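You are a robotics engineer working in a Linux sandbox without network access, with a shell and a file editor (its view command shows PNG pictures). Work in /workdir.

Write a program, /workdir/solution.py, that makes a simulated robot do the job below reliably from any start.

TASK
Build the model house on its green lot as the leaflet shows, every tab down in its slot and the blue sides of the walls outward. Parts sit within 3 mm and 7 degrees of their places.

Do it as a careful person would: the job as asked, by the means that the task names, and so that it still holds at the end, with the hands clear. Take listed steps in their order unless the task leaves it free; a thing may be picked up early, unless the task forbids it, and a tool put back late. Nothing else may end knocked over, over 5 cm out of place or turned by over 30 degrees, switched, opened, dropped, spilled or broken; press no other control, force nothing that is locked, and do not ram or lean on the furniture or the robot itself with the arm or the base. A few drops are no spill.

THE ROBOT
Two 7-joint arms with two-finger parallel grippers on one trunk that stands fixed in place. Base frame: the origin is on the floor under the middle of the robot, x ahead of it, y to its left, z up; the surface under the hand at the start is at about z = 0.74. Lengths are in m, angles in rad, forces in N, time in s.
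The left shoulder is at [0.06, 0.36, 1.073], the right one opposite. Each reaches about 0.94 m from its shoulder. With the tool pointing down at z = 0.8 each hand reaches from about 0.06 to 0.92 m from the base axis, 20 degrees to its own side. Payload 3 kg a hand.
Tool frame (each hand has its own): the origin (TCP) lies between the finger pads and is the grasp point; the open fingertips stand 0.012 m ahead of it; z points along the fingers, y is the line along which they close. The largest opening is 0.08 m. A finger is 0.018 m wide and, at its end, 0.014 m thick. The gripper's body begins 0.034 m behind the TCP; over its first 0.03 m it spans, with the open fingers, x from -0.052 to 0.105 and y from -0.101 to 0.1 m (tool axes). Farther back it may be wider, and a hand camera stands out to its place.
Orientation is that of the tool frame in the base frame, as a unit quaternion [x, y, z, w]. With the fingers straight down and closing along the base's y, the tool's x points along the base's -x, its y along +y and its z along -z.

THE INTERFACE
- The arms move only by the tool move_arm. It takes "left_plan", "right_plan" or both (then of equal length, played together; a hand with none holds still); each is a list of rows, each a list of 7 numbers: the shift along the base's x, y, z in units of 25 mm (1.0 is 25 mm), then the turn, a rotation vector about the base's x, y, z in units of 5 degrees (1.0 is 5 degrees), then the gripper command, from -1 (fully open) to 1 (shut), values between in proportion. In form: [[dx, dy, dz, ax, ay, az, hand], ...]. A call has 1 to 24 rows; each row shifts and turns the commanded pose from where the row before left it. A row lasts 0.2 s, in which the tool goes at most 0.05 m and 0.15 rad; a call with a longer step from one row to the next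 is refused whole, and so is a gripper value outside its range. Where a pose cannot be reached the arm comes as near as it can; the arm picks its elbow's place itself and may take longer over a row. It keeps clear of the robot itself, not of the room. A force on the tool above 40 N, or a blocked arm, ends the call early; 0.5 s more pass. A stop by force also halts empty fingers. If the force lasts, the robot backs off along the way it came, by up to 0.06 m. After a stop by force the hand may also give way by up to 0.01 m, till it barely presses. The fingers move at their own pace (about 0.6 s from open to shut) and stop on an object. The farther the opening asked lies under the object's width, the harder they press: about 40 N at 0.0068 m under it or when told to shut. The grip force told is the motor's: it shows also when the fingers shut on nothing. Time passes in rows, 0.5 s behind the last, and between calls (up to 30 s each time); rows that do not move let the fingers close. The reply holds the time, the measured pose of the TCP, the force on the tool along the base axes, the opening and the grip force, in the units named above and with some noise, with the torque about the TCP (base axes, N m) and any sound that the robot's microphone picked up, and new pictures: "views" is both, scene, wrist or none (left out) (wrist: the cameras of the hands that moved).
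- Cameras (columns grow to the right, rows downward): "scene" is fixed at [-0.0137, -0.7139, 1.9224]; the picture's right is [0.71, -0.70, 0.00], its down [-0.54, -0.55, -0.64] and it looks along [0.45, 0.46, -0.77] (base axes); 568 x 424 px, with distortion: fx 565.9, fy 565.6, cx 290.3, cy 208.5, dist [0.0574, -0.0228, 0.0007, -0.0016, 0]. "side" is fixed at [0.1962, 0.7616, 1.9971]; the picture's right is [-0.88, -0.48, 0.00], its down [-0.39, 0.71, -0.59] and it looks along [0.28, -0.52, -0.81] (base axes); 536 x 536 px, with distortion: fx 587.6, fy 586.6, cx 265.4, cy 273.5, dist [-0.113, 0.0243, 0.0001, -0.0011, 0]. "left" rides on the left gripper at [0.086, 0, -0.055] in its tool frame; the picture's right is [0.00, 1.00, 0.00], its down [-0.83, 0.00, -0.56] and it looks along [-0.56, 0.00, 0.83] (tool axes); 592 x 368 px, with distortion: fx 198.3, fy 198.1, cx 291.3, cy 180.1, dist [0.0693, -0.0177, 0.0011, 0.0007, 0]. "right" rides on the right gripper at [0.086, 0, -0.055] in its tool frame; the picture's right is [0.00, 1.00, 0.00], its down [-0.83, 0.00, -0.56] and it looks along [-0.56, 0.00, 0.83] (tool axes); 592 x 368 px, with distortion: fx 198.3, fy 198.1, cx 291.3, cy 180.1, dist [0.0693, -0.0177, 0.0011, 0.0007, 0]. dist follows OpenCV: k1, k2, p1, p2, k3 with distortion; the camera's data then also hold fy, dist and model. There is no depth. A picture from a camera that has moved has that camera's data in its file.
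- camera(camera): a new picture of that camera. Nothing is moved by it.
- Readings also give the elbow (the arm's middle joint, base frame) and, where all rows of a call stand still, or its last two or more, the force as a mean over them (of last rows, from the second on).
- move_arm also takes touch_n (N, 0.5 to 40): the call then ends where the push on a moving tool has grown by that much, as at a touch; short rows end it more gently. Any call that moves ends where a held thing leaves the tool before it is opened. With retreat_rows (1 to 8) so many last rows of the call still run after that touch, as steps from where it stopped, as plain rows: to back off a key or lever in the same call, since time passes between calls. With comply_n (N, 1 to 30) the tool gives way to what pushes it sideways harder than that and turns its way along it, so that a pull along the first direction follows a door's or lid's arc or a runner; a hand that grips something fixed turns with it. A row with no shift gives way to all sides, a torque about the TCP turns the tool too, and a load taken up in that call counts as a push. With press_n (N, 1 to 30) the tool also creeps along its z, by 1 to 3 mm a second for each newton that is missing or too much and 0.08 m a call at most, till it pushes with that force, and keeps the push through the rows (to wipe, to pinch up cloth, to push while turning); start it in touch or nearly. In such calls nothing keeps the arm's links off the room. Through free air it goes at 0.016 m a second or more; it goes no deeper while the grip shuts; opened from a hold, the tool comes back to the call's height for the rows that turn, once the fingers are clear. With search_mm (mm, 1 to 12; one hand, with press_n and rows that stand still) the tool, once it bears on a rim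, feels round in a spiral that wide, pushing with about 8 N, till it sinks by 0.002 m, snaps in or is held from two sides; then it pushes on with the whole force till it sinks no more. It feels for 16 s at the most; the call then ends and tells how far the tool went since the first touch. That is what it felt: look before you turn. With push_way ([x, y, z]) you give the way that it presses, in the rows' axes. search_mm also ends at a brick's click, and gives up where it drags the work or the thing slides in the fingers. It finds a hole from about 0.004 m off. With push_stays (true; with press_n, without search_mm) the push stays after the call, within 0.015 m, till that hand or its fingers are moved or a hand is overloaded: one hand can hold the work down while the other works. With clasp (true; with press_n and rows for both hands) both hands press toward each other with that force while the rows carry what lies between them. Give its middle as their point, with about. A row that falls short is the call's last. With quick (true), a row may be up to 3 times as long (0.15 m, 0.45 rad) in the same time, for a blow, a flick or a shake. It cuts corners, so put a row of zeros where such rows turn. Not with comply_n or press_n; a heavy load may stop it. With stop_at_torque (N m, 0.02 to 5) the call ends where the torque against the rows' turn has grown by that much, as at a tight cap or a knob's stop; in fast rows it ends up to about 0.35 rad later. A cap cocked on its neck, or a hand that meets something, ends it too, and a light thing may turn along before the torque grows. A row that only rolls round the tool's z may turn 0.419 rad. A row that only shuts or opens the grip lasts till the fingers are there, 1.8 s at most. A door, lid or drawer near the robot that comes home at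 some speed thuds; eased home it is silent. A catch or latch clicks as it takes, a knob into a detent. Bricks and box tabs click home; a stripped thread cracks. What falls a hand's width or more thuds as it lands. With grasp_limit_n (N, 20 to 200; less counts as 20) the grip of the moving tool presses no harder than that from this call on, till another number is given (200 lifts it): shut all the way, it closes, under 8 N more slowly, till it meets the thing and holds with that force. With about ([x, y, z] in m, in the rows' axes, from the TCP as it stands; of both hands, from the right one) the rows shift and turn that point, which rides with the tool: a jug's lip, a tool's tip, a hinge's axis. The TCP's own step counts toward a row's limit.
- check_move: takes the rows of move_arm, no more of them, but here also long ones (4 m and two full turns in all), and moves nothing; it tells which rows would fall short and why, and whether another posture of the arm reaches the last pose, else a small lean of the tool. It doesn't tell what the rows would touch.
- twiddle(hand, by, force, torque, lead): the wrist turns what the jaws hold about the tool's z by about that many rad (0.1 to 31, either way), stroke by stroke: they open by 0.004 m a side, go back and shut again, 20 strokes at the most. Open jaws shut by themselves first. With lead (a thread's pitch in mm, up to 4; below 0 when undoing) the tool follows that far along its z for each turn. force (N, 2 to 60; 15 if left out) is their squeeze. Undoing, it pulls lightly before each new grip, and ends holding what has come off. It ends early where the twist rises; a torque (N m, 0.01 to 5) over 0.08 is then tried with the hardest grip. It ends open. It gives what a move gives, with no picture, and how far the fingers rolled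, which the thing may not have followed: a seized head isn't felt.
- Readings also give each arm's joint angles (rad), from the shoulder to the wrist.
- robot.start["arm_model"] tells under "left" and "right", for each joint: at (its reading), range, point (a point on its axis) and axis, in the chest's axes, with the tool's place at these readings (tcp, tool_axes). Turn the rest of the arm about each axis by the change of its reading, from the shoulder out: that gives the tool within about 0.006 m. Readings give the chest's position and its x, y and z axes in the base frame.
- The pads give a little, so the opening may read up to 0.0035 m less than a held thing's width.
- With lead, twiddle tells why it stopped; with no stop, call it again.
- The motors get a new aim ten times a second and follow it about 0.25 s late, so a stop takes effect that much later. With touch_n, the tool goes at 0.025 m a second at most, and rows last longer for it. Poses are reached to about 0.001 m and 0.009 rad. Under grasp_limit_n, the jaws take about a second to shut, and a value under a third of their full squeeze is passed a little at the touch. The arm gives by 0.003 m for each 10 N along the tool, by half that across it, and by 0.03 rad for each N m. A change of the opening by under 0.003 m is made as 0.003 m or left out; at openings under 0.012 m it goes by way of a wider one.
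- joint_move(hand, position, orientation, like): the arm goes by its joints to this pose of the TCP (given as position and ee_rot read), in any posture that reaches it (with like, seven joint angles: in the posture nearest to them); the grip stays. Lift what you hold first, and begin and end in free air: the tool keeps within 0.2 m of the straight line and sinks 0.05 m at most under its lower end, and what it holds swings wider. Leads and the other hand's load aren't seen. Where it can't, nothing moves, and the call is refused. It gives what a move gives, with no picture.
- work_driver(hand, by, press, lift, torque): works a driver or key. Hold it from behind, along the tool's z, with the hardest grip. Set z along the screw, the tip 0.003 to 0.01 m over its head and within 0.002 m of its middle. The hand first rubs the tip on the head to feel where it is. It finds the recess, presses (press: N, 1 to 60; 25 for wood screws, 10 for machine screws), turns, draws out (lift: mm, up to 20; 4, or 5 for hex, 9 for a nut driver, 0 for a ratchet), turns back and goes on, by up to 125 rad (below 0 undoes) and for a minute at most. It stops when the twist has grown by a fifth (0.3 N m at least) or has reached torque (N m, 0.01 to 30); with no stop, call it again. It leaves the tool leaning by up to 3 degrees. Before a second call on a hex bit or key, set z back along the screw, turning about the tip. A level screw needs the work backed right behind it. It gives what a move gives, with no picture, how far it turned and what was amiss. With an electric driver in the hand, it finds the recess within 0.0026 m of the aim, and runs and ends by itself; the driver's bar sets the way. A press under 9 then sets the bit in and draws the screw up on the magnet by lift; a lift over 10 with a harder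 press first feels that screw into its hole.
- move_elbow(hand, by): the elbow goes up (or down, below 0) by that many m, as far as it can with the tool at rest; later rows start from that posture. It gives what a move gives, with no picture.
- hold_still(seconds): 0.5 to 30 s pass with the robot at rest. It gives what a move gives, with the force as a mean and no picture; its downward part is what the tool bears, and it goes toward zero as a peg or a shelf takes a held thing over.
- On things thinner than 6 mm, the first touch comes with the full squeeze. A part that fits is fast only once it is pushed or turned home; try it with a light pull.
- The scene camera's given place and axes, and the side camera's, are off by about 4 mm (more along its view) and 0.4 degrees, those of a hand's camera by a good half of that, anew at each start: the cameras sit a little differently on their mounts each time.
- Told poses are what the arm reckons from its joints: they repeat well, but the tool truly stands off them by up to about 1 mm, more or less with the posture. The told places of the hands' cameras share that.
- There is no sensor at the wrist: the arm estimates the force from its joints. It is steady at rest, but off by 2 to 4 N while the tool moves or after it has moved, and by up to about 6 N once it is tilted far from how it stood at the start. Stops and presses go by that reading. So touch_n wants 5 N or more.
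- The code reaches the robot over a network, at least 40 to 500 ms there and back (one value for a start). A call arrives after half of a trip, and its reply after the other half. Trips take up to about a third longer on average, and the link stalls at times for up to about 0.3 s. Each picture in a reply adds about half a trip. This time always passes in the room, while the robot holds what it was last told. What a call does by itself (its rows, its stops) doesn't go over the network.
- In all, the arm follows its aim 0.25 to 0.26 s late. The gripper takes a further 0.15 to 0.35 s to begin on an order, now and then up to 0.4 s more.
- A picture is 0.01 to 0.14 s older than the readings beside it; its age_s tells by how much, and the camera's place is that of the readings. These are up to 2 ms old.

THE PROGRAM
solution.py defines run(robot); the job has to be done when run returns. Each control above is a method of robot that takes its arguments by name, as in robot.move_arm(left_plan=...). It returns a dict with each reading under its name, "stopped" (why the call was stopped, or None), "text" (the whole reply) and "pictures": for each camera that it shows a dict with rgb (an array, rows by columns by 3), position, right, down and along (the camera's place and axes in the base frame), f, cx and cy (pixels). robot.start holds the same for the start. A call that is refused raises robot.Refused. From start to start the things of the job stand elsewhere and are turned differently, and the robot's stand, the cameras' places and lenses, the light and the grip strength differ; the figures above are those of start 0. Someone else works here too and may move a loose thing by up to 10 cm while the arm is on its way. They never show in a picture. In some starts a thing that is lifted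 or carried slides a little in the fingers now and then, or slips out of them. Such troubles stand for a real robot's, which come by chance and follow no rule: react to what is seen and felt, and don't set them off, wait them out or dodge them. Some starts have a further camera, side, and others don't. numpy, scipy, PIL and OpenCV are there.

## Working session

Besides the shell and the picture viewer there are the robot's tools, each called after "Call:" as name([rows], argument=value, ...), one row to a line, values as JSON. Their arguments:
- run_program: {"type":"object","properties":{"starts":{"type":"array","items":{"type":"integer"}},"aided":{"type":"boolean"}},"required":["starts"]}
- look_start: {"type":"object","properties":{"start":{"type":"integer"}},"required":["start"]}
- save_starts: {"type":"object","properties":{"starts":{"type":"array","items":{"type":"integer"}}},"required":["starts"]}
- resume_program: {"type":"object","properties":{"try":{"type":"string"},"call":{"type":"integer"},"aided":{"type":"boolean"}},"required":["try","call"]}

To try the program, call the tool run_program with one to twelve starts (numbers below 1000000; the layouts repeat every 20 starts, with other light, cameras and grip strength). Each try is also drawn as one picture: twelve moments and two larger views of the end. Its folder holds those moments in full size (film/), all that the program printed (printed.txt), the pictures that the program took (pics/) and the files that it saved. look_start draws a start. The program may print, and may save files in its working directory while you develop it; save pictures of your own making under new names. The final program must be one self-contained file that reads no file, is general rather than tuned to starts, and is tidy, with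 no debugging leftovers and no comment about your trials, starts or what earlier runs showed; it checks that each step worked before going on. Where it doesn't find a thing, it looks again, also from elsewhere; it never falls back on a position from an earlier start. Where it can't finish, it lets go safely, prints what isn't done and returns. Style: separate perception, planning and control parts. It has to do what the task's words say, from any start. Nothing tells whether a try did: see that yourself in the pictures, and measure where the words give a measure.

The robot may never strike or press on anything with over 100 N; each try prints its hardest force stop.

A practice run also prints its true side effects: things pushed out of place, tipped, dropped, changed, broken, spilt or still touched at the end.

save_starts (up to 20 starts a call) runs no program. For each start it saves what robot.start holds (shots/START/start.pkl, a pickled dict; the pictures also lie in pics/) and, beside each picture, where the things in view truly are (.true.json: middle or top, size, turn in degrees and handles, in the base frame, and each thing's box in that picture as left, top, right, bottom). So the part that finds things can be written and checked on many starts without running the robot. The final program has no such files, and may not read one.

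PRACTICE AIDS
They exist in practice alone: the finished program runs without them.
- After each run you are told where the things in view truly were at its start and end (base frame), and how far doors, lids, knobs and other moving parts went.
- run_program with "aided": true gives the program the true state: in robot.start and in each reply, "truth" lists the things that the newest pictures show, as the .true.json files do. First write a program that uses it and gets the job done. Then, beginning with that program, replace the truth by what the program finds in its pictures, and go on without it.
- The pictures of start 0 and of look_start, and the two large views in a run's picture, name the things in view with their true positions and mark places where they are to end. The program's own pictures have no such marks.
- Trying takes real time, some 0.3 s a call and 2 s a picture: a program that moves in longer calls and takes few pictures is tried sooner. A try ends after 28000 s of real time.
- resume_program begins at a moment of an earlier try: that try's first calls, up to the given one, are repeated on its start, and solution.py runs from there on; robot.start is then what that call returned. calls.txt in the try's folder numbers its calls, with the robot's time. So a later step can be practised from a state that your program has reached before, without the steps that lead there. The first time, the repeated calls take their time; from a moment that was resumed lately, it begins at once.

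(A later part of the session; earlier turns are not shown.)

View /workdir/v/a.png

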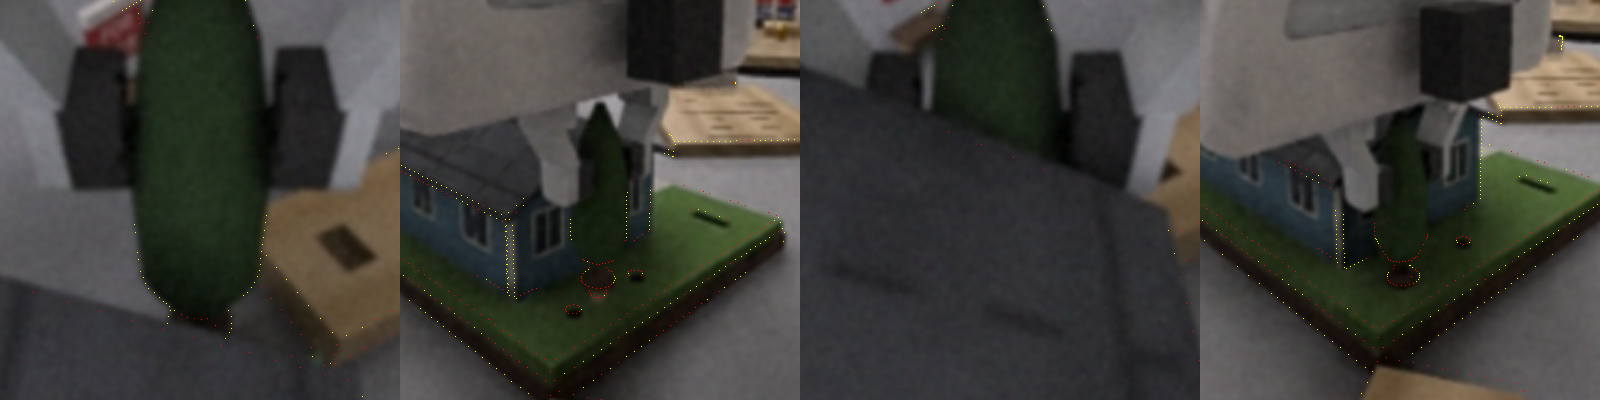

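```bash
cd /workdir/dev && python - <<'E'
import cv2,numpy as np
im=cv2.imread('../v/a.png'); im=((im/255.)**.5*300).clip(0,255).astype(np.uint8); cv2.imwrite('../v/a.png',np.hstack([im[:,400:800],im[:,1200:]]))
E
cd ..; for s in 3 6 0 15; do echo == $s; grep -E "SAY|grope|TOUCH|press|STOPPED|inspect|SOUND" runs/011_start$s/log.txt | grep -v "cypress\|no clear" | cut -c1-4,16-150 | sed 's/  */ /g' | head -22; done
```

```text
== 3
 49 feel left TOUCH left [ 0.1 -0.2 7.6] [ 0. -0.4 0.2] F[-1.1 -0.5 0.2] w5.3
 50 STOPPED stopped in row 2 (left hand): it sank and bears again, or is held from two sides; the commanded pose is now the measured o
 50 grope [-1.4 1.4 -5.8] [-0.6 0.3 -0. ] F[-0.9 0.5 1.7] stopped in row 2 (left hand): it sank and bears again, or is held from tw
 80 feel left TOUCH left [-0. 0.3 1.7] [ 0. -0.2 -0.1] F[-0.5 0.6 0.2] w5.5
 141 feel left TOUCH left [ 0.4 -0.8 4. ] [-0.2 -0.1 -0.2] F[-1.1 -1.7 -0.8] w5.5
 142 grope [-3.5 -4.7 -0.8] [ 1.1 -0.9 0.1] F[-4.8 2.6 8.3] None
 148 SAY setback: the window wall is not seen to be seated
 168 STOPPED stopped in row 7 (left hand): the held thing left the tool; the commanded pose is now the measured one
 168 SAY setback: the door wall slipped out of the fingers
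 201 feel left TOUCH left [-0.1 -0. 11.5] [0.1 0. 0. ] F[-0.7 0.2 0.1] w4.8
 203 SAY setback: the door wall cannot be made out in the fingers
 240 feel right TOUCH left [ 0.1 -0.2 7. ] [ 0.1 -0.1 -0.1] F[0.1 0.9 2.3] w5.5
 241 STOPPED stopped in row 2 (right hand): it sank and bears again, or is held from two sides; the commanded pose is now the measured 
 241 grope [-0.3 -0.2 -6.2] [-0.1 0. 0. ] F[1. 0. 3.9] stopped in row 2 (right hand): it sank and bears again, or is held from two 
 268 feel left TOUCH left [ 0.1 1.4 -3.3] [ 0.3 -0.1 -0.1] F[ 2.2 -0.2 0.5] w5.3
 269 grope [ 1.4 -1.8 -1.1] [-1.7 1.4 0. ] F[3.8 5.9 8. ] None
 356 SAY setback: the chimney cannot be made out in the fingers
 389 inspect ['hall wall', 'chimney']
 423 feel right TOUCH left [0.1 1.1 3.2] [-0.2 -0.2 0.1] F[1.3 0.5 2.8] w13.4
 424 grope [ 0.2 -0.8 -0.5] [ 0.1 -0.6 -0.5] F[2.4 1.9 5.4] None
 430 press roof
 434 feel right TOUCH left [0.6 0.6 6. ] [-0.1 -0.1 0.1] F[0.4 1. 1.9] w0.0
== 6
 48 feel right TOUCH left [-0.3 -1. 7. ] [ 0.1 -0.1 0.1] F[-1. -1.1 -0.2] w5.4
 49 grope [-0.3 3.4 0.1] [-0.5 -0.3 -0.8] F[-2.3 -4.8 7.8] None
 84 STOPPED stopped in row 5 (right hand): the held thing left the tool; the commanded pose is now the measured one
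 84 SAY setback: the cross wall slipped out of the fingers
 209 feel left TOUCH left [ 0.6 -0.2 10.3] [0.1 0.1 0.3] F[0.2 1. 1.2] w5.4
 227 press door wall
 231 feel right TOUCH left [0.3 0.7 6. ] [-0.1 -0.1 -0.1] F[-0.5 1.2 -1.1] w0.0
 260 feel left TOUCH left [ 0.2 -0.3 2.6] [ 0.1 -0.2 -0.5] F[0.3 0.3 0.5] w5.5
 345 feel right TOUCH left [0.1 0.8 7. ] [-0.1 -0.3 -0.2] F[-0.8 1.3 0. ] w23.6
 346 grope [ 0.7 2.1 -8.2] [-0.1 0.4 -0.6] F[-6. -1.6 7.2] None
 351 SAY setback: the chimney or the lot has shifted
 377 inspect ['hall wall']
 403 feel right TOUCH left [0.2 0.4 3.8] [-0.1 -0.3 0.3] F[-2.5 0.1 1.6] w13.5
 404 grope [-0.1 2.7 -0.9] [ 0.2 -0.2 -1.1] F[-3.5 -1.1 9.1] None
 410 press roof
 414 feel right TOUCH left [0.6 0.6 7.2] [ 0. 0. -0.1] F[-0.8 -0.3 0.1] w0.0
 420 press roof
 455 feel right TOUCH left [-0. -0.1 9.7] [ 0. -0.2 -0. ] F[-2.9 -1.4 -0.6] w41.0
 466 feel right TOUCH left [0.5 0.1 3.9] [ 0.1 -0.2 -0.1] F[-1.7 -0.9 -0.9] w41.0
 467 grope [ 0.8 0.4 -3.1] [ 0.1 -0.5 -1.5] F[-1.6 0.6 7.5] None
 473 press cherry tree
 477 feel right TOUCH left [-0.1 0.2 8. ] [ 0.2 -0.1 -0.2] F[-0.7 1.3 0.4] w0.0
== 0
 80 feel left TOUCH left [-0. 0. 1.3] [-0. 0. -0.3] F[-1.1 1.3 2.5] w5.6
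 108 feel left TOUCH left [ 0.2 -0.3 2. ] [-0.2 -0.1 0.2] F[-1.9 1.6 1.4] w5.3
 136 feel left TOUCH left [-0.4 -0.6 6.9] [ 0.1 -0. -0.1] F[-0.6 -0.1 1.8] w5.3
 137 STOPPED stopped in row 2 (left hand): it sank and bears again, or is held from two sides; the commanded pose is now the measured o
 137 grope [ 0. 0.5 -6. ] [-0.3 -0. 0.1] F[-0.1 -0.4 1. ] stopped in row 2 (left hand): it sank and bears again, or is held from tw
 143 SAY setback: the window wall is not seen to be seated
 193 feel left TOUCH left [ 0.3 -0.5 2.2] [ 0.1 -0.3 0.1] F[-0.3 0.6 1.4] w5.3
 293 inspect ['cross wall']
 321 feel right TOUCH left [1.2 0.4 3.2] [-0.2 0.1 -0. ] F[1.2 1.5 1.1] w13.5
 322 grope [-1.6 -1.1 0.2] [ 0.6 -0.3 -0.7] F[1. 6.9 5.4] None
 350 STOPPED stopped in row 2 (right hand): it sank and bears again, or is held from two sides; the commanded pose is now the measured 
 350 grope [-1.3 -0.7 -0.1] [ 0.6 -0.8 -0. ] F[ 0.3 0.5 -1. ] stopped in row 2 (right hand): it sank and bears again, or is held from t
 390 feel left TOUCH left [ 0.6 -0.2 2.6] [-0.3 -0.1 -0.1] F[-0.5 0.8 2.3] w21.8
 446 feel left TOUCH left [-0.4 -0.3 2.1] [-0. -0.1 0. ] F[-1.3 0.9 1.7] w21.8
 507 feel right TOUCH left [-0.3 0.4 2.7] [-0.1 -0.3 -0. ] F[ 1.7 1.6 -0.2] w20.5
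 508 grope [2.4 1. 3.3] [ 0.4 0.4 -0.8] F[0. 3.8 4.9] None
 519 feel right TOUCH left [0.3 0. 4.6] [ 0.3 -0. 0.1] F[ 0.4 0.2 -0.4] w19.5
 680 SOUND heard: thud
 699 feel right TOUCH left [ 0.1 0.8 24.9] [-0.8 -0.4 -0.1] F[0.6 2.2 0.4] w24.4
== 15
 136 feel left TOUCH left [ 0.4 -0.1 1.5] [-0. 0.2 0.1] F[-0.6 -2.8 2. ] w5.0
 142 SAY setback: the window wall is not seen to be seated
 197 feel left TOUCH left [-0.1 -0.3 2.7] [0.2 0. 0.2] F[-2. -0.9 1.2] w5.4
 299 inspect []
 318 feel right TOUCH left [-0.1 0.2 3.4] [ 0.2 -0.1 0.1] F[ 0.4 -1. 2.1] w13.5
 319 grope [ 1.2 -0.5 0. ] [ 0.2 -0.1 0.6] F[2.8 4.8 7.8] None
 344 feel right TOUCH left [0.1 0.1 3.1] [-0.1 -0.2 -0. ] F[ 2. -0.9 1.4] w40.7
 345 STOPPED stopped in row 2 (right hand): it sank and bears again, or is held from two sides; the commanded pose is now the measured 
 345 grope [-1.4 -2.3 0.1] [ 1. -0.8 0.7] F[ 1. -1.1 1.1] stopped in row 2 (right hand): it sank and bears again, or is held from t
 359 press cherry tree
 364 feel right TOUCH left [0.4 0. 7.6] [ 0.1 -0.1 0.1] F[ 1.3 -0.4 1.6] w0.0
 529 feel right TOUCH left [ 0.7 -0.6 1. ] [ 0.3 -0.2 0. ] F[ 0.6 -1.4 2.6] w24.5
```

View /workdir/v/a.png

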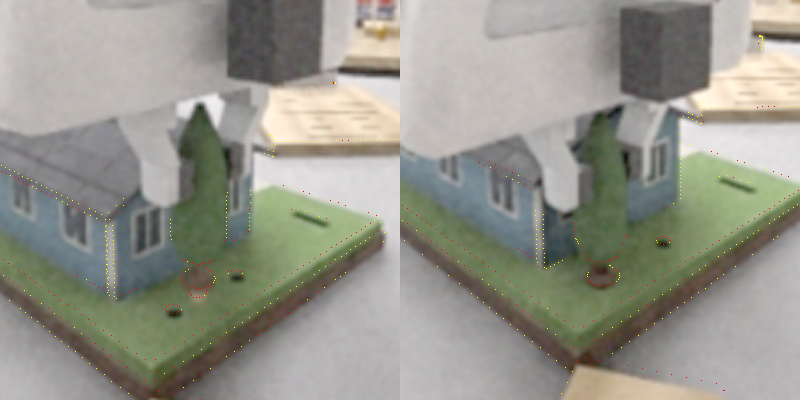

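```bash
cd /workdir && wc -l src/* && ls dev
```

```text
   210 src/a_geometry.py
   316 src/b_kit.py
   735 src/c_perception.py
   589 src/d_planning.py
   175 src/e_control.py
   450 src/f_job.py
  2475 total
base.py
build.sh
cal005.pkl
collect.py
cols.pkl
data.py
ed.py
fake.py
fixed0.pkl
fixed4.pkl
hooks.py
lotfit.py
ls.py
meas.py
mkworld.py
par.sh
replay.py
route.py
s7.py
see.py
sheet.py
sol.py
state6.pkl
t1.py
t10.py
t11.py
t12.py
t13.py
t14.py
t15.py
t16.py
t17.py
t2.py
t3.py
t4.py
t5.py
t6.py
t7.py
t8.py
t9.py
top.py
util.py
world0.pkl
world1.pkl
world10.pkl
world11.pkl
world2.pkl
world3.pkl
world4.pkl
world5.pkl
world6.pkl
world7.pkl
world8.pkl
world9.pkl
```

```bash
cd /workdir && cat src/a_geometry.py src/b_kit.py
```

```text
"""Builds the model house on its lot with two arms.

Sections: geometry, the kit, perception, planning, control, the job.
Poses are 4 x 4 matrices in the base frame, in metres; shapes are written in millimetres.
"""
import itertools
from functools import cached_property, lru_cache
from types import SimpleNamespace

import cv2
import numpy as np
from scipy.spatial import ConvexHull
from scipy.spatial.transform import Rotation

cv2.setNumThreads(1)

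# =============================================================================================
# Geometry
# =============================================================================================

MM = 0.001
DEG = np.pi / 180
EX, EY, EZ = np.eye(3)


def unit(v):
    v = np.asarray(v, float)
    return v / np.maximum(np.linalg.norm(v, axis=-1, keepdims=True), 1e-12)


def dot(a, b):
    return (a * b).sum(-1)


def pose(rotation=None, position=None):
    T = np.eye(4)
    if rotation is not None:
        T[:3, :3] = rotation
    if position is not None:
        T[:3, 3] = position
    return T


def frames(across, along, positions):
    """Many poses at once, from their y axes, z axes and origins."""
    across, along, positions = np.broadcast_arrays(across, along, positions)
    T = np.zeros(along.shape[:-1] + (4, 4))
    T[..., :3, :], T[..., 3, 3] = np.stack([np.cross(across, along), across, along, positions], -1), 1
    return T


def shift(*vector):
    return pose(position=np.hstack(vector))


def turn(axis, angle=1.0):
    return pose(cv2.Rodrigues(np.asarray(axis, float) * angle)[0])


def inverse(T):
    return np.linalg.inv(T)


def apply(T, points):
    return points @ T[:3, :3].T + T[:3, 3]


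def rotvec(R):
    return Rotation.from_matrix(R[:3, :3]).as_rotvec()


def bring(a, b):
    """The smallest turn that brings direction a onto direction b."""
    axis = np.cross(a, b)
    if np.linalg.norm(axis) < 1e-9:
        axis = np.cross(a, [0.6, 0.8, 0.0] if abs(a[2]) > 0.5 else EZ)
    return turn(unit(axis), np.arccos(np.clip(np.dot(unit(a), unit(b)), -1, 1)))


def angle_between(A, B):
    return np.arccos(np.clip(((A[:3, :3] * B[:3, :3]).sum() - 1) / 2, -1, 1))


def distance_between(A, B):
    return np.linalg.norm(A[:3, 3] - B[:3, 3])


def heading(T):
    return np.arctan2(T[1, 0], T[0, 0])


def flat_pose(x, y, z, yaw):
    return shift(x, y, z) @ turn(EZ, yaw)


def nudge(T, step):
    """The pose shifted by step[:3] and turned about its own origin by step[3:]."""
    return pose(turn(step[3:])[:3, :3] @ T[:3, :3], T[:3, 3] + step[:3])


def difference(A, B):
    """The step that nudges B into A."""
    return np.r_[A[:3, 3] - B[:3, 3], rotvec(A[:3, :3] @ B[:3, :3].T)]


def between(A, B, stride, swing):
    """Poses on the straight way from A (left out) to B, at most stride and swing apart."""
    step = difference(B, A)
    count = int(max(1, np.ceil(np.linalg.norm(step[:3]) / stride), np.ceil(np.linalg.norm(step[3:]) / swing)))
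    return [nudge(A, step * (k + 1) / count) for k in range(count)]


def along_line(a, b, spacing):
    count = max(1, int(round(np.linalg.norm(b - a) / spacing)))
    return a + (np.arange(count)[:, None] + 0.5) / count * (b - a)


def sphere_points(count):
    steps = np.arange(count) + 0.5
    height, angle = 1 - 2 * steps / count, steps * np.pi * (1 + 5 ** 0.5)
    return np.c_[np.sqrt(1 - height ** 2) * np.cos(angle), np.sqrt(1 - height ** 2) * np.sin(angle), height]


class Solid:
    """A convex polyhedron, given by its corners in millimetres."""

    def __init__(self, corners, paint=None, rounded=False):
        hull = ConvexHull(np.asarray(corners, float) * MM)
        self.points = hull.points[hull.vertices]
        self.rounded = rounded
        planes = []
        for plane in hull.equations:
            if not planes or np.abs(np.array(planes) - plane).max(1).min() > 1e-6:
                planes.append(plane)
        self.planes = np.array(planes)
        self.faces, self.sides = [], {}
        for k, plane in enumerate(self.planes):
            ring = np.flatnonzero(np.abs(self.points @ plane[:3] + plane[3]) < 1e-7)
            spokes = self.points[ring] - self.points[ring].mean(0)
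            ring = ring[np.argsort(np.arctan2(spokes @ np.cross(plane[:3], spokes[0]), spokes @ spokes[0]))]
            self.faces.append(ring)
            for a, b in zip(ring, np.roll(ring, -1)):
                self.sides.setdefault((min(a, b), max(a, b)), []).append(k)
        self.paints = [paint(plane[:3]) if callable(paint) else paint for plane in self.planes]

    def wire(self, spacing):
        """Corners and points along the edges."""
        lines = [along_line(self.points[a], self.points[b], spacing) for a, b in self.sides
                 if np.linalg.norm(self.points[a] - self.points[b]) > spacing]
        return np.vstack([self.points] + lines)


class Body:
    """A union of convex solids, for tests of clearance and of sight."""

    def __init__(self, solids, spacing=5 * MM):
        self.solids = solids
        self.planes = np.vstack([s.planes for s in solids]).astype(np.float32)
        self.firsts = np.cumsum([0] + [len(s.planes) for s in solids[:-1]])
        self.corners = np.vstack([s.points for s in solids])
        self.wire = np.vstack([s.wire(spacing) for s in solids])
        self.low, self.high = self.corners.min(0), self.corners.max(0)
        self.middle = (self.low + self.high) / 2
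        self.radius = np.linalg.norm(self.corners - self.middle, axis=1).max()

    def heights(self, points):
        return self.planes[:, :3] @ points.T.astype(np.float32) + self.planes[:, 3:]

    def distance(self, points):
        """Signed distance of points (in the body's frame) from it; never overestimated."""
        return np.maximum.reduceat(self.heights(points), self.firsts).min(0)

    def nearest(self, points, within):
        near = ((points > self.low - within) & (points < self.high + within)).all(1)
        return min(within, self.distance(points[near]).min()) if near.any() else within

    def hides(self, points, eye, slack=0.25 * MM):
        """Which points the body hides from the eye (both in the body's frame)."""
        start = self.heights(points) + slack
        fall = start - (self.heights(eye[None]) + slack)
        crossing = start / np.where(np.abs(fall) < 1e-9, 1e-9, fall)
        enter = np.maximum.reduceat(np.where(fall > -1e-9, crossing, 0), self.firsts)
        leave = np.minimum.reduceat(np.where(fall > -1e-9, 1, crossing), self.firsts)
        return (np.maximum(enter, 0) < np.minimum(leave, 1)).any(0)


def gap(body_a, pose_a, body_b, pose_b, within=0.03):
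    """Clearance between two placed bodies, told up to `within`; below zero where they overlap."""
    relative = inverse(pose_b) @ pose_a
    middle = apply(relative, body_a.middle)
    if np.linalg.norm(middle - np.clip(middle, body_b.low, body_b.high)) > body_a.radius + within:
        return within
    return min(body_b.nearest(apply(relative, body_a.wire), within),
               body_a.nearest(apply(inverse(relative), body_b.wire), within))


def box(x, y, z):
    """Corners of a box; each argument is a span or a half-width."""
    return list(itertools.product(*[(-s, s) if np.isscalar(s) else s for s in (x, y, z)]))


def slab(outline, y):
    """Corners of an outline in the x-z plane, drawn out along y."""
    return [(x, side, z) for x, z in outline for side in ((-y, y) if np.isscalar(y) else y)]


def lathe(profile, sides=16):
    """Corners of a profile of (radius, height) pairs, spun about z."""
    angles = np.arange(sides) * 2 * np.pi / sides
    return [(r * np.cos(a), r * np.sin(a), z) for r, z in profile for a in angles]


# =============================================================================================
# The kit: shapes, colours, grips and places
# =============================================================================================

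(ANYTHING, TABLE, WHITE, BLUE, GLASS, RED, WOOD, FLOOR, LAWN, SOIL, SLOT, SLATE, PINK, LEAF, BARK,
 PAPER, BRICK) = range(17)

HALF_TURN = [np.eye(4), turn(EZ, np.pi)]
ANY_TURN = [turn(EZ, k * 15 * DEG) for k in range(24)]
TAB_DEPTH = 8 * MM


class Polygon:
    """A flat convex patch of paint; its points run anticlockwise round its normal."""

    def __init__(self, points, normal, paint):
        spokes = points - points.mean(0)
        order = np.argsort(np.arctan2(spokes @ np.cross(normal, spokes[0]), spokes @ spokes[0]))
        self.points, self.normal, self.paint = points[order], np.asarray(normal, float), paint

    def covers(self, points):
        inward = np.cross(self.normal, np.roll(self.points, -1, 0) - self.points)
        inside = (points @ inward.T >= (inward * self.points).sum(1)).all(1)
        return inside & (np.abs((points - self.points[0]) @ self.normal) < 1e-6)


def decal(paint, normal, corners):
    return Polygon(np.unique(np.array(corners, float), axis=0) * MM, normal, paint)


def marking(paint, x, y, length, width):
    return decal(paint, EZ, box((x - length / 2, x + length / 2), (y - width / 2, y + width / 2), 0))


def hole(x, y):
    return decal(SLOT, EZ, np.array(lathe([(4.1, 0)], 12)) + (x, y, 0))


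class Kind:
    """One kind of thing, in its own frame: the origin is on the plane it sits on, tabs point down.

    twins:  the turns after which it looks and fits the same
    grips:  (point, closing axis, width) in millimetres
    berths: (kind's name, pose) of the slots it offers to other things
    entry:  the height over its seat from which its neighbours and its slot guide it
    leans:  poses short of its seat in which it may be let go, where the hand has no room otherwise
    """

    def __init__(self, name, solids, decals=(), twins=(np.eye(4),), grips=(), berths=(), entry=TAB_DEPTH,
                 leans=(), spacing=5 * MM):
        self.name, self.twins, self.grips, self.berths = name, np.array(twins), grips, berths
        self.entry, self.leans = entry, leans
        self.body = Body(solids, spacing)
        self.faces = [Polygon(s.points[ring], s.planes[k, :3], s.paints[k])
                      for s in solids for k, ring in enumerate(s.faces)]
        self.decals = list(decals)

    @cached_property
    def outline(self):
        """Samples along every visible edge: point, direction, both faces' normals, paint, length."""
        rows = []
        spacing = np.clip(self.body.radius / 25, 2 * MM, 6 * MM)

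        def add(a, b, normal, beyond, paint, rounded):
            for point in along_line(a, b, spacing):
                length = np.linalg.norm(b - a) / max(1, round(np.linalg.norm(b - a) / spacing))
                rows.append(np.r_[point, unit(b - a), normal, beyond, paint, length, rounded])

        for solid in self.body.solids:
            for k, ring in enumerate(solid.faces):
                for a, b in zip(ring, np.roll(ring, -1)):
                    other = sum(solid.sides[min(a, b), max(a, b)]) - k
                    add(solid.points[a], solid.points[b], solid.planes[k, :3], solid.planes[other, :3],
                        solid.paints[k], solid.rounded)
        rows = np.array(rows)
        past_edge = rows[:, :3] + 0.3 * MM * np.cross(rows[:, 3:6], rows[:, 6:9]) - 0.05 * MM * rows[:, 6:9]
        past_other = rows[:, :3] - 0.3 * MM * np.cross(rows[:, 3:6], rows[:, 9:12]) - 0.05 * MM * rows[:, 9:12]
        exposed = (self.body.distance(past_edge) > 0) & ((self.body.distance(past_other) > 0) | (rows[:, 14] > 0))
        rows = list(rows[exposed])
        for patch in self.decals:
            for a, b in zip(patch.points, np.roll(patch.points, -1, 0)):
                if patch.paint != GLASS:
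                    add(a, b, patch.normal, -patch.normal, patch.paint, False)
        rows = np.array(rows)
        return SimpleNamespace(point=rows[:, :3], tangent=rows[:, 3:6], normal=rows[:, 6:9], beyond=rows[:, 9:12],
                               paint=rows[:, 12].astype(int), length=rows[:, 13], rounded=rows[:, 14] > 0)

    @cached_property
    def skin(self):
        """Samples spread evenly over the surface, in random order, and from where each is seen."""
        count, rng = 1500, np.random.default_rng(0)
        fans = [(face, k) for face in self.faces for k in range(1, len(face.points) - 1)]
        triangles = np.array([face.points[[0, k, k + 1]] for face, k in fans])
        areas = np.cumsum(np.linalg.norm(np.cross(*np.moveaxis(triangles[:, 1:] - triangles[:, :1], 1, 0)), axis=1)) / 2
        steps = rng.permutation(count) + 0.5
        chosen = np.searchsorted(areas, steps / count * areas[-1])
        reach, side = np.sqrt(steps * 0.7548777 % 1), steps * 0.5698403 % 1
        weights = np.c_[1 - reach, reach * side, reach * (1 - side)]
        points = np.einsum('nk,nkd->nd', weights, triangles[chosen])
        normals = np.array([face.normal for face, _ in fans])[chosen]
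        paints = np.array([face.paint for face, _ in fans])[chosen]
        for patch in self.decals:
            paints[patch.covers(points)] = patch.paint
        bare = self.body.distance(points + 0.1 * MM * normals) > 0
        points, normals = points[bare], normals[bare]
        seen = np.array([(normals @ way < 0.05) | ~self.body.hides(points + 0.3 * MM * normals, 10 * way)
                         for way in SIGHT_LINES])
        return SimpleNamespace(point=points.astype(np.float32), normal=normals.astype(np.float32),
                               paint=paints[bare], seen=seen, area=areas[-1] * bare.mean())

    @cached_property
    def rests(self):
        """Orientations in which it can lie on a level surface, upright first."""
        hull = Solid(self.body.corners / MM)
        weight = self.skin.point.mean(0)
        downs = [-EZ]
        for plane, ring in zip(hull.planes, hull.faces):
            foot = weight - (weight @ plane[:3] + plane[3]) * plane[:3]
            face = Polygon(hull.points[ring], plane[:3], None)
            alike = self.twins[:, :3, :3] @ plane[:3] @ np.array(downs).T
            if face.covers(foot[None])[0] and alike.max() < np.cos(9 * DEG):
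                downs.append(plane[:3])
        return [bring(down, -EZ) for down in downs]


class Thing:
    """A thing of some kind; its pose is None while its whereabouts are not known."""

    def __init__(self, kind, at=None):
        self.kind, self.pose = kind, at

    @property
    def middle(self):
        return apply(self.pose, self.kind.body.middle)


SIGHT_LINES = sphere_points(80)


def nearest_twin(kind, seat, at):
    """Of the poses that are as good as this seat, the one nearest to a given pose."""
    if len(kind.twins) > 2:
        return pose(bring(at[:3, 2], seat[:3, 2])[:3, :3] @ at[:3, :3], seat[:3, 3])
    return min(seat @ kind.twins, key=lambda twin: angle_between(twin, at))


def place(x, y, yaw=0, z=0):
    return flat_pose(x * MM, y * MM, z * MM, yaw * DEG)


def tab(x, length, width, paint):
    spans = [((x - length / 2 + inset, x + length / 2 - inset), width / 2 - inset, z)
             for inset, z in ((0, (-6.8, 0)), (1, (-8, -8)))]
    return Solid(box(*spans[0]) + box(*spans[1]), paint)


def siding(normal):
    return BLUE if normal[1] < -0.9 else WHITE


def window(x, width, z=(22, 44)):
    return decal(GLASS, -EY, box((x - width / 2, x + width / 2), (-3, -3), z))


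def doorway(x):
    return [decal(WOOD, side * EY, box((x - 8, x + 8), (3 * side, 3 * side), (0, 38))) for side in (-1, 1)]


def wall_grips(xs, half_length, height, tabs, thickness=6):
    """Across the faces near every rim, and from the top edge to the bottom edge."""
    ends = [(side * (half_length - 7), height / 2) for side in (-1, 1)]
    faces = [((x, 0, z), EY, thickness) for x, z in [(x, z) for x in xs for z in (height - 6, 5)] + ends]
    bottoms = [-8 if any(abs(x - middle) < length / 2 + 7 for middle, length in tabs) else 0 for x in xs]
    return faces + [((x, 0, (height + low) / 2), EZ, height - low) for x, low in zip(xs, bottoms)]


def round_grips(levels):
    return [((0, 0, z), spin[:3, 0], width) for z, width in levels for spin in ANY_TURN[:12]]


def tree(name, crown, paint, levels):
    stem = [Solid(lathe(profile, 12), BARK, rounded=True) for profile in
            ([(3, -8), (4, -7), (4, crown[0][1] + 1)], [(8.1, 0), (8.1, 1), (4.5, 4)])]
    return Kind(name, stem + [Solid(lathe(crown), paint, rounded=True)], twins=ANY_TURN,
                grips=round_grips(levels))


def outer_wall(name, tabs, decals):
    return Kind(name, [Solid(box(83.5, 3, (0, 55)), siding)] + [tab(x, length, 6, WHITE) for x, length in tabs],
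                decals, grips=wall_grips((0, -15, 15, -35, 35, -55, 55, -72, 72), 83.5, 55, tabs))


def roof_solids():
    def plate(x, near, far):
        return Solid([(a, y, 82 - 0.49 * abs(y) + up) for a in x for y in (near, far) for up in (0, 3.5)], SLATE)

    plates = [plate(x, side * near, side * 67) for side in (-1, 1) for x, near in (((-100, 90), 0), ((90, 100), 13))]
    ribs = [Solid([(x + side, y, z) for side in (-1.5, 1.5) for y, z in ((-30, 67.5), (30, 67.5), (0, 82.2))], WOOD)
            for x in (-81, 81)]
    return plates + ribs + [Solid(box(45, 7, (82, 98)), SLATE)]


HALL = Kind(
    'hall wall',
    [Solid(box(83.4, 3, (0, 25.5)), WHITE), tab(0, 100, 6, WHITE)]
    + [Solid(box(x, 3, (25.5, 52)), WHITE) for x in ((-83.4, -35.6), 28.4, (35.6, 83.4))],
    doorway(0), HALF_TURN, wall_grips((0, -15, 15, -55, 55, -72, 72), 83.4, 52, [(0, 100)]))
CROSS = Kind(
    'cross wall',
    [Solid(box(48.4, 3, (26, 52)), WHITE), tab(-27, 22, 6, WHITE), tab(27, 22, 6, WHITE)]
    + [Solid(box(x, 3, (0, 26)), WHITE) for x in ((-48.4, -3.6), (3.6, 48.4))],
    doorway(-27) + doorway(27), HALF_TURN, wall_grips((-19, 19, -28, 28, -38, 38), 48.4, 52, [(-27, 22), (27, 22)]),
    entry=26.5 * MM)
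WINDOW_WALL = outer_wall('window wall', [(0, 120)], [window(-55, 24), window(0, 24), window(55, 24)])
DOOR_WALL = outer_wall('door wall', [(-45, 50), (45, 50)],
                       [window(-68, 14), window(36, 56, (17, 44)),
                        decal(RED, -EY, box((-43, -27), (-3, -3), (0, 39)))])
GABLE = Kind(
    'gable', [Solid(slab([(-55, 0), (55, 0), (55, 55), (0, 82), (-55, 55)], 3), siding), tab(0, 80, 6, WHITE)],
    [window(-32, 18), window(32, 18)],
    grips=[((x, 0, z), EY, 6) for x in (0, -14, 14, -30, 30, -46, 46) for z in (75 - 0.49 * abs(x), 5)]
    + [((x, 0, 28), EY, 6) for x in (-48, 48)] + [((x, 0, 31), EZ, 62) for x in (-50, 50)])
FENCE = Kind(
    'fence',
    [Solid(box(50, 2.5, z), WHITE) for z in ((0, 4), (14, 18))] + [tab(0, 80, 5, WHITE)]
    + [Solid(box((x - 1.7, x + 1.7), 2.5, (4, 24)), WHITE) for x in np.linspace(-48.3, 48.3, 15)],
    twins=HALF_TURN, grips=wall_grips((0, -14, 14, -28, 28, -41, 41), 50, 24, [(0, 80)], 5),
    leans=[turn(EX, lean * DEG) @ shift(0, 0, 3.5 * MM) for lean in (7, 10)])
CHIMNEY = Kind(
    'chimney', [Solid(box(9, 12, (0, 104)), BRICK), tab(0, 12, 18, BRICK)], twins=HALF_TURN,
    grips=[((0, 0, z), axis, width) for z in (96, 84, 68, 50, 30, 12) for axis, width in ((EX, 18), (EY, 24))])
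PORCH = Kind(
    'porch',
    [Solid(box(20, 11, (0, 4)), WHITE), Solid(box(21, 11, (39, 45)), WHITE), tab(0, 28, 12, WHITE)]
    + [Solid(box(x, 10, (4, 39)), WHITE) for x in ((-19, -15), (15, 19))],
    twins=HALF_TURN,
    grips=[((0, y, 41), EX, 42) for y in (0, -5, 5)] + [((0, 0, 21), EX, 38), ((0, 0, 3), EX, 40), ((0, 0, 18.5), EZ, 53)]
    + [((x, 0, z), EY, 22) for x in (0, -13, 13) for z in (41, 3)])
SIGN = Kind(
    'sign',
    [Solid(box(17, 7, (0, 3)), BARK), tab(0, 28, 8, BARK), Solid(box((-15.5, -10.5), 2.5, (3, 48)), WHITE),
     Solid(box((-10.5, 23), 2.5, (39, 44)), WHITE), Solid(box((-5, 23), 1.5, (19, 39)), RED)],
    grips=[((3.75, 0, z), EX, 38.5) for z in (38, 28)] + [((x, 0, 39), EY, 5) for x in (-4, 12)]
    + [((-13, 0, 24), EY, 5), ((0, 0, 1), EX, 34), ((0, 0, 1), EY, 14), ((4, 0, 18), EZ, 52)])
CHERRY = tree('cherry tree', [(21.4 * np.sin(a), 39 - 21.2 * np.cos(a)) for a in np.linspace(0.2, 2.94, 9)], PINK,
              [(39, 42)])
CYPRESS = tree('cypress', [(8, 12), (13.1, 22), (13.1, 50), (9, 70), (2, 88)], LEAF,
               [(46, 26), (36, 26), (26, 26), (56, 26), (64, 23)])
ROOF = Kind(
    'roof', roof_solids(),
    grips=[((x, 0, 93), EY, 14) for x in (0, -18, 18, -34, 34)]
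    + [((x, side * y, 83.75 - 0.49 * y), unit([0, side * 0.49, 1]), 3.2)
       for x, y in ((0, 60), (-55, 60), (55, 60), (-92, 45), (92, 45)) for side in (-1, 1)]
    + [((x, 0, 72), EX, 3) for x in (-81, 81)], entry=29 * MM)

# The leaflet's steps in order: the part, its place on the lot, and the side (x, y in the lot's
# frame) from which it is brought in so that it does not graze its neighbours on the way down.
LEAFLET_STEPS = [
    (HALL, place(-10, 30), (0, 0)),
    (CROSS, place(-42, 30, 90), (0, 0)),
    (CROSS, place(22, 30, 90), (0, 0)),
    (WINDOW_WALL, place(-10, 82, 180), (0, 1)),
    (DOOR_WALL, place(-10, -22), (0, -1)),
    (GABLE, place(-97, 30, -90), (-1, 0)),
    (GABLE, place(77, 30, 90), (1, 0)),
    (PORCH, place(-45, -38), (0, -1)),
    (CHIMNEY, place(90.5, 30), (1, 0)),
    (ROOF, place(-10, 30), (0, 0)),
    (CHERRY, place(120, -60), (0, 0)),
    (CYPRESS, place(-128, 70), (-1, 0)),
    (CYPRESS, place(-128, 22), (-1, 0)),
    (SIGN, place(-114, -72), (0, 0)),
    (FENCE, place(30, -90), (0, 0)),
]

LOT_HEIGHT = 21.4 * MM
LOT = Kind(
    'lot', [Solid(box(150, 105, (-8, 0)), LAWN), Solid(box(152, 107, (-21.4, -8)), SOIL)],
    [marking(FLOOR, -10, 30, 180, 110), marking(WHITE, -45, -76.75, 24, 56.5)]
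    + [marking(SLOT, *slot) for slot in (
        (-10, 30, 100, 6), (-42, 57, 6, 22), (22, 57, 6, 22), (-42, 3, 6, 22), (22, 3, 6, 22), (-10, 82, 120, 6),
        (-55, -22, 50, 6), (35, -22, 50, 6), (-97, 30, 6, 80), (77, 30, 6, 80), (90.5, 30, 12, 18),
        (-45, -38, 28, 12), (-114, -72, 28, 8), (30, -90, 80, 5))]
    + [hole(-128, 70), hole(-128, 22), hole(120, -60)],
    berths=[(kind.name, at) for kind, at, _ in LEAFLET_STEPS])

RACK_ORDER = [HALL, CROSS, CROSS, WINDOW_WALL, DOOR_WALL, GABLE, GABLE, FENCE]
RACK_SLOTS = [place(0, (k - 3.5) * 34) for k in range(len(RACK_ORDER))]
RACK = Kind('rack', [Solid(box(89, 138, (-16, 0)), WOOD)], twins=HALF_TURN,
            berths=[(kind.name, slot) for kind in dict.fromkeys(RACK_ORDER) for slot in RACK_SLOTS])
STRIP = Kind('strip', [Solid(box(150, 30, (-16, 0)), WOOD)],
             [marking(SLOT, -72, 0, 12, 28), marking(SLOT, 134, 11, 8, 28), hole(-16, 0), hole(32, 0), hole(86, 0)], berths=[('chimney', place(-125, 0)), ('porch', place(-72, 0, 90))]
             + [(name, place(x, 0)) for name in ('cherry tree', 'cypress') for x in (-16, 32, 86)])
STAND = Kind('leaflet', [Solid(slab([(-150, 0), (-150, 4), (0, 263), (150, 4), (150, 0)], 210), PAPER)],
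             twins=HALF_TURN, spacing=15 * MM)
SHEET_FOOT = Kind('foot of the leaflet', [Solid(slab([(-150, 4), (-149, 4), (-105, 82), (-104, 82)], 210), PAPER)])

# The robot's own shape. The hand is in the tool frame; a finger's frame is on its pad; the wrist's
# z is the sixth joint's axis; a limb's z runs from its far joint back to its near one.
PALM = Kind('hand', [Solid(corners, ANYTHING) for corners in (
    box(17, 101, (-100, -34)), box(17, 60, (-34, -34)) + box(32, 45, (-105, -85)), box((-52, -17), 16, (-80, -45)),
    box((76, 110), 15, (-84, -50)), slab([(30, -100), (30, -84), (80, -64), (80, -84)], 15),
    lathe([(46, -260), (46, -105)], 10), lathe([(88, -156), (88, -112)], 10))], spacing=8 * MM)
FINGER = Kind('finger', [Solid(corners, ANYTHING) for corners in (
    box(9, (0, 14), (-6, 12)), box(9, (0, 14), (-6, -6)) + box(10.5, (10, 26), (-22, -22)),
    box(10.5, (10, 26), (-34, -22)))], spacing=4 * MM)
WRIST = Kind('wrist', [Solid(lathe([(40, -110), (60, -55), (60, 55), (40, 110)], 10), ANYTHING)], spacing=20 * MM)
LIMB = Kind('limb', [Solid(lathe([(55, 0), (68, 120), (68, 400), (40, 450)], 10), ANYTHING)], spacing=20 * MM)

CAMERA_ON_TOOL = shift(0.086, 0, -0.055) @ turn(EY, -34.27 * DEG) @ turn(EZ, 90 * DEG)


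def fingers(tool, opening):
    return [Thing(FINGER, tool @ side @ shift(0, opening / 2, 0)) for side in HALF_TURN]
```

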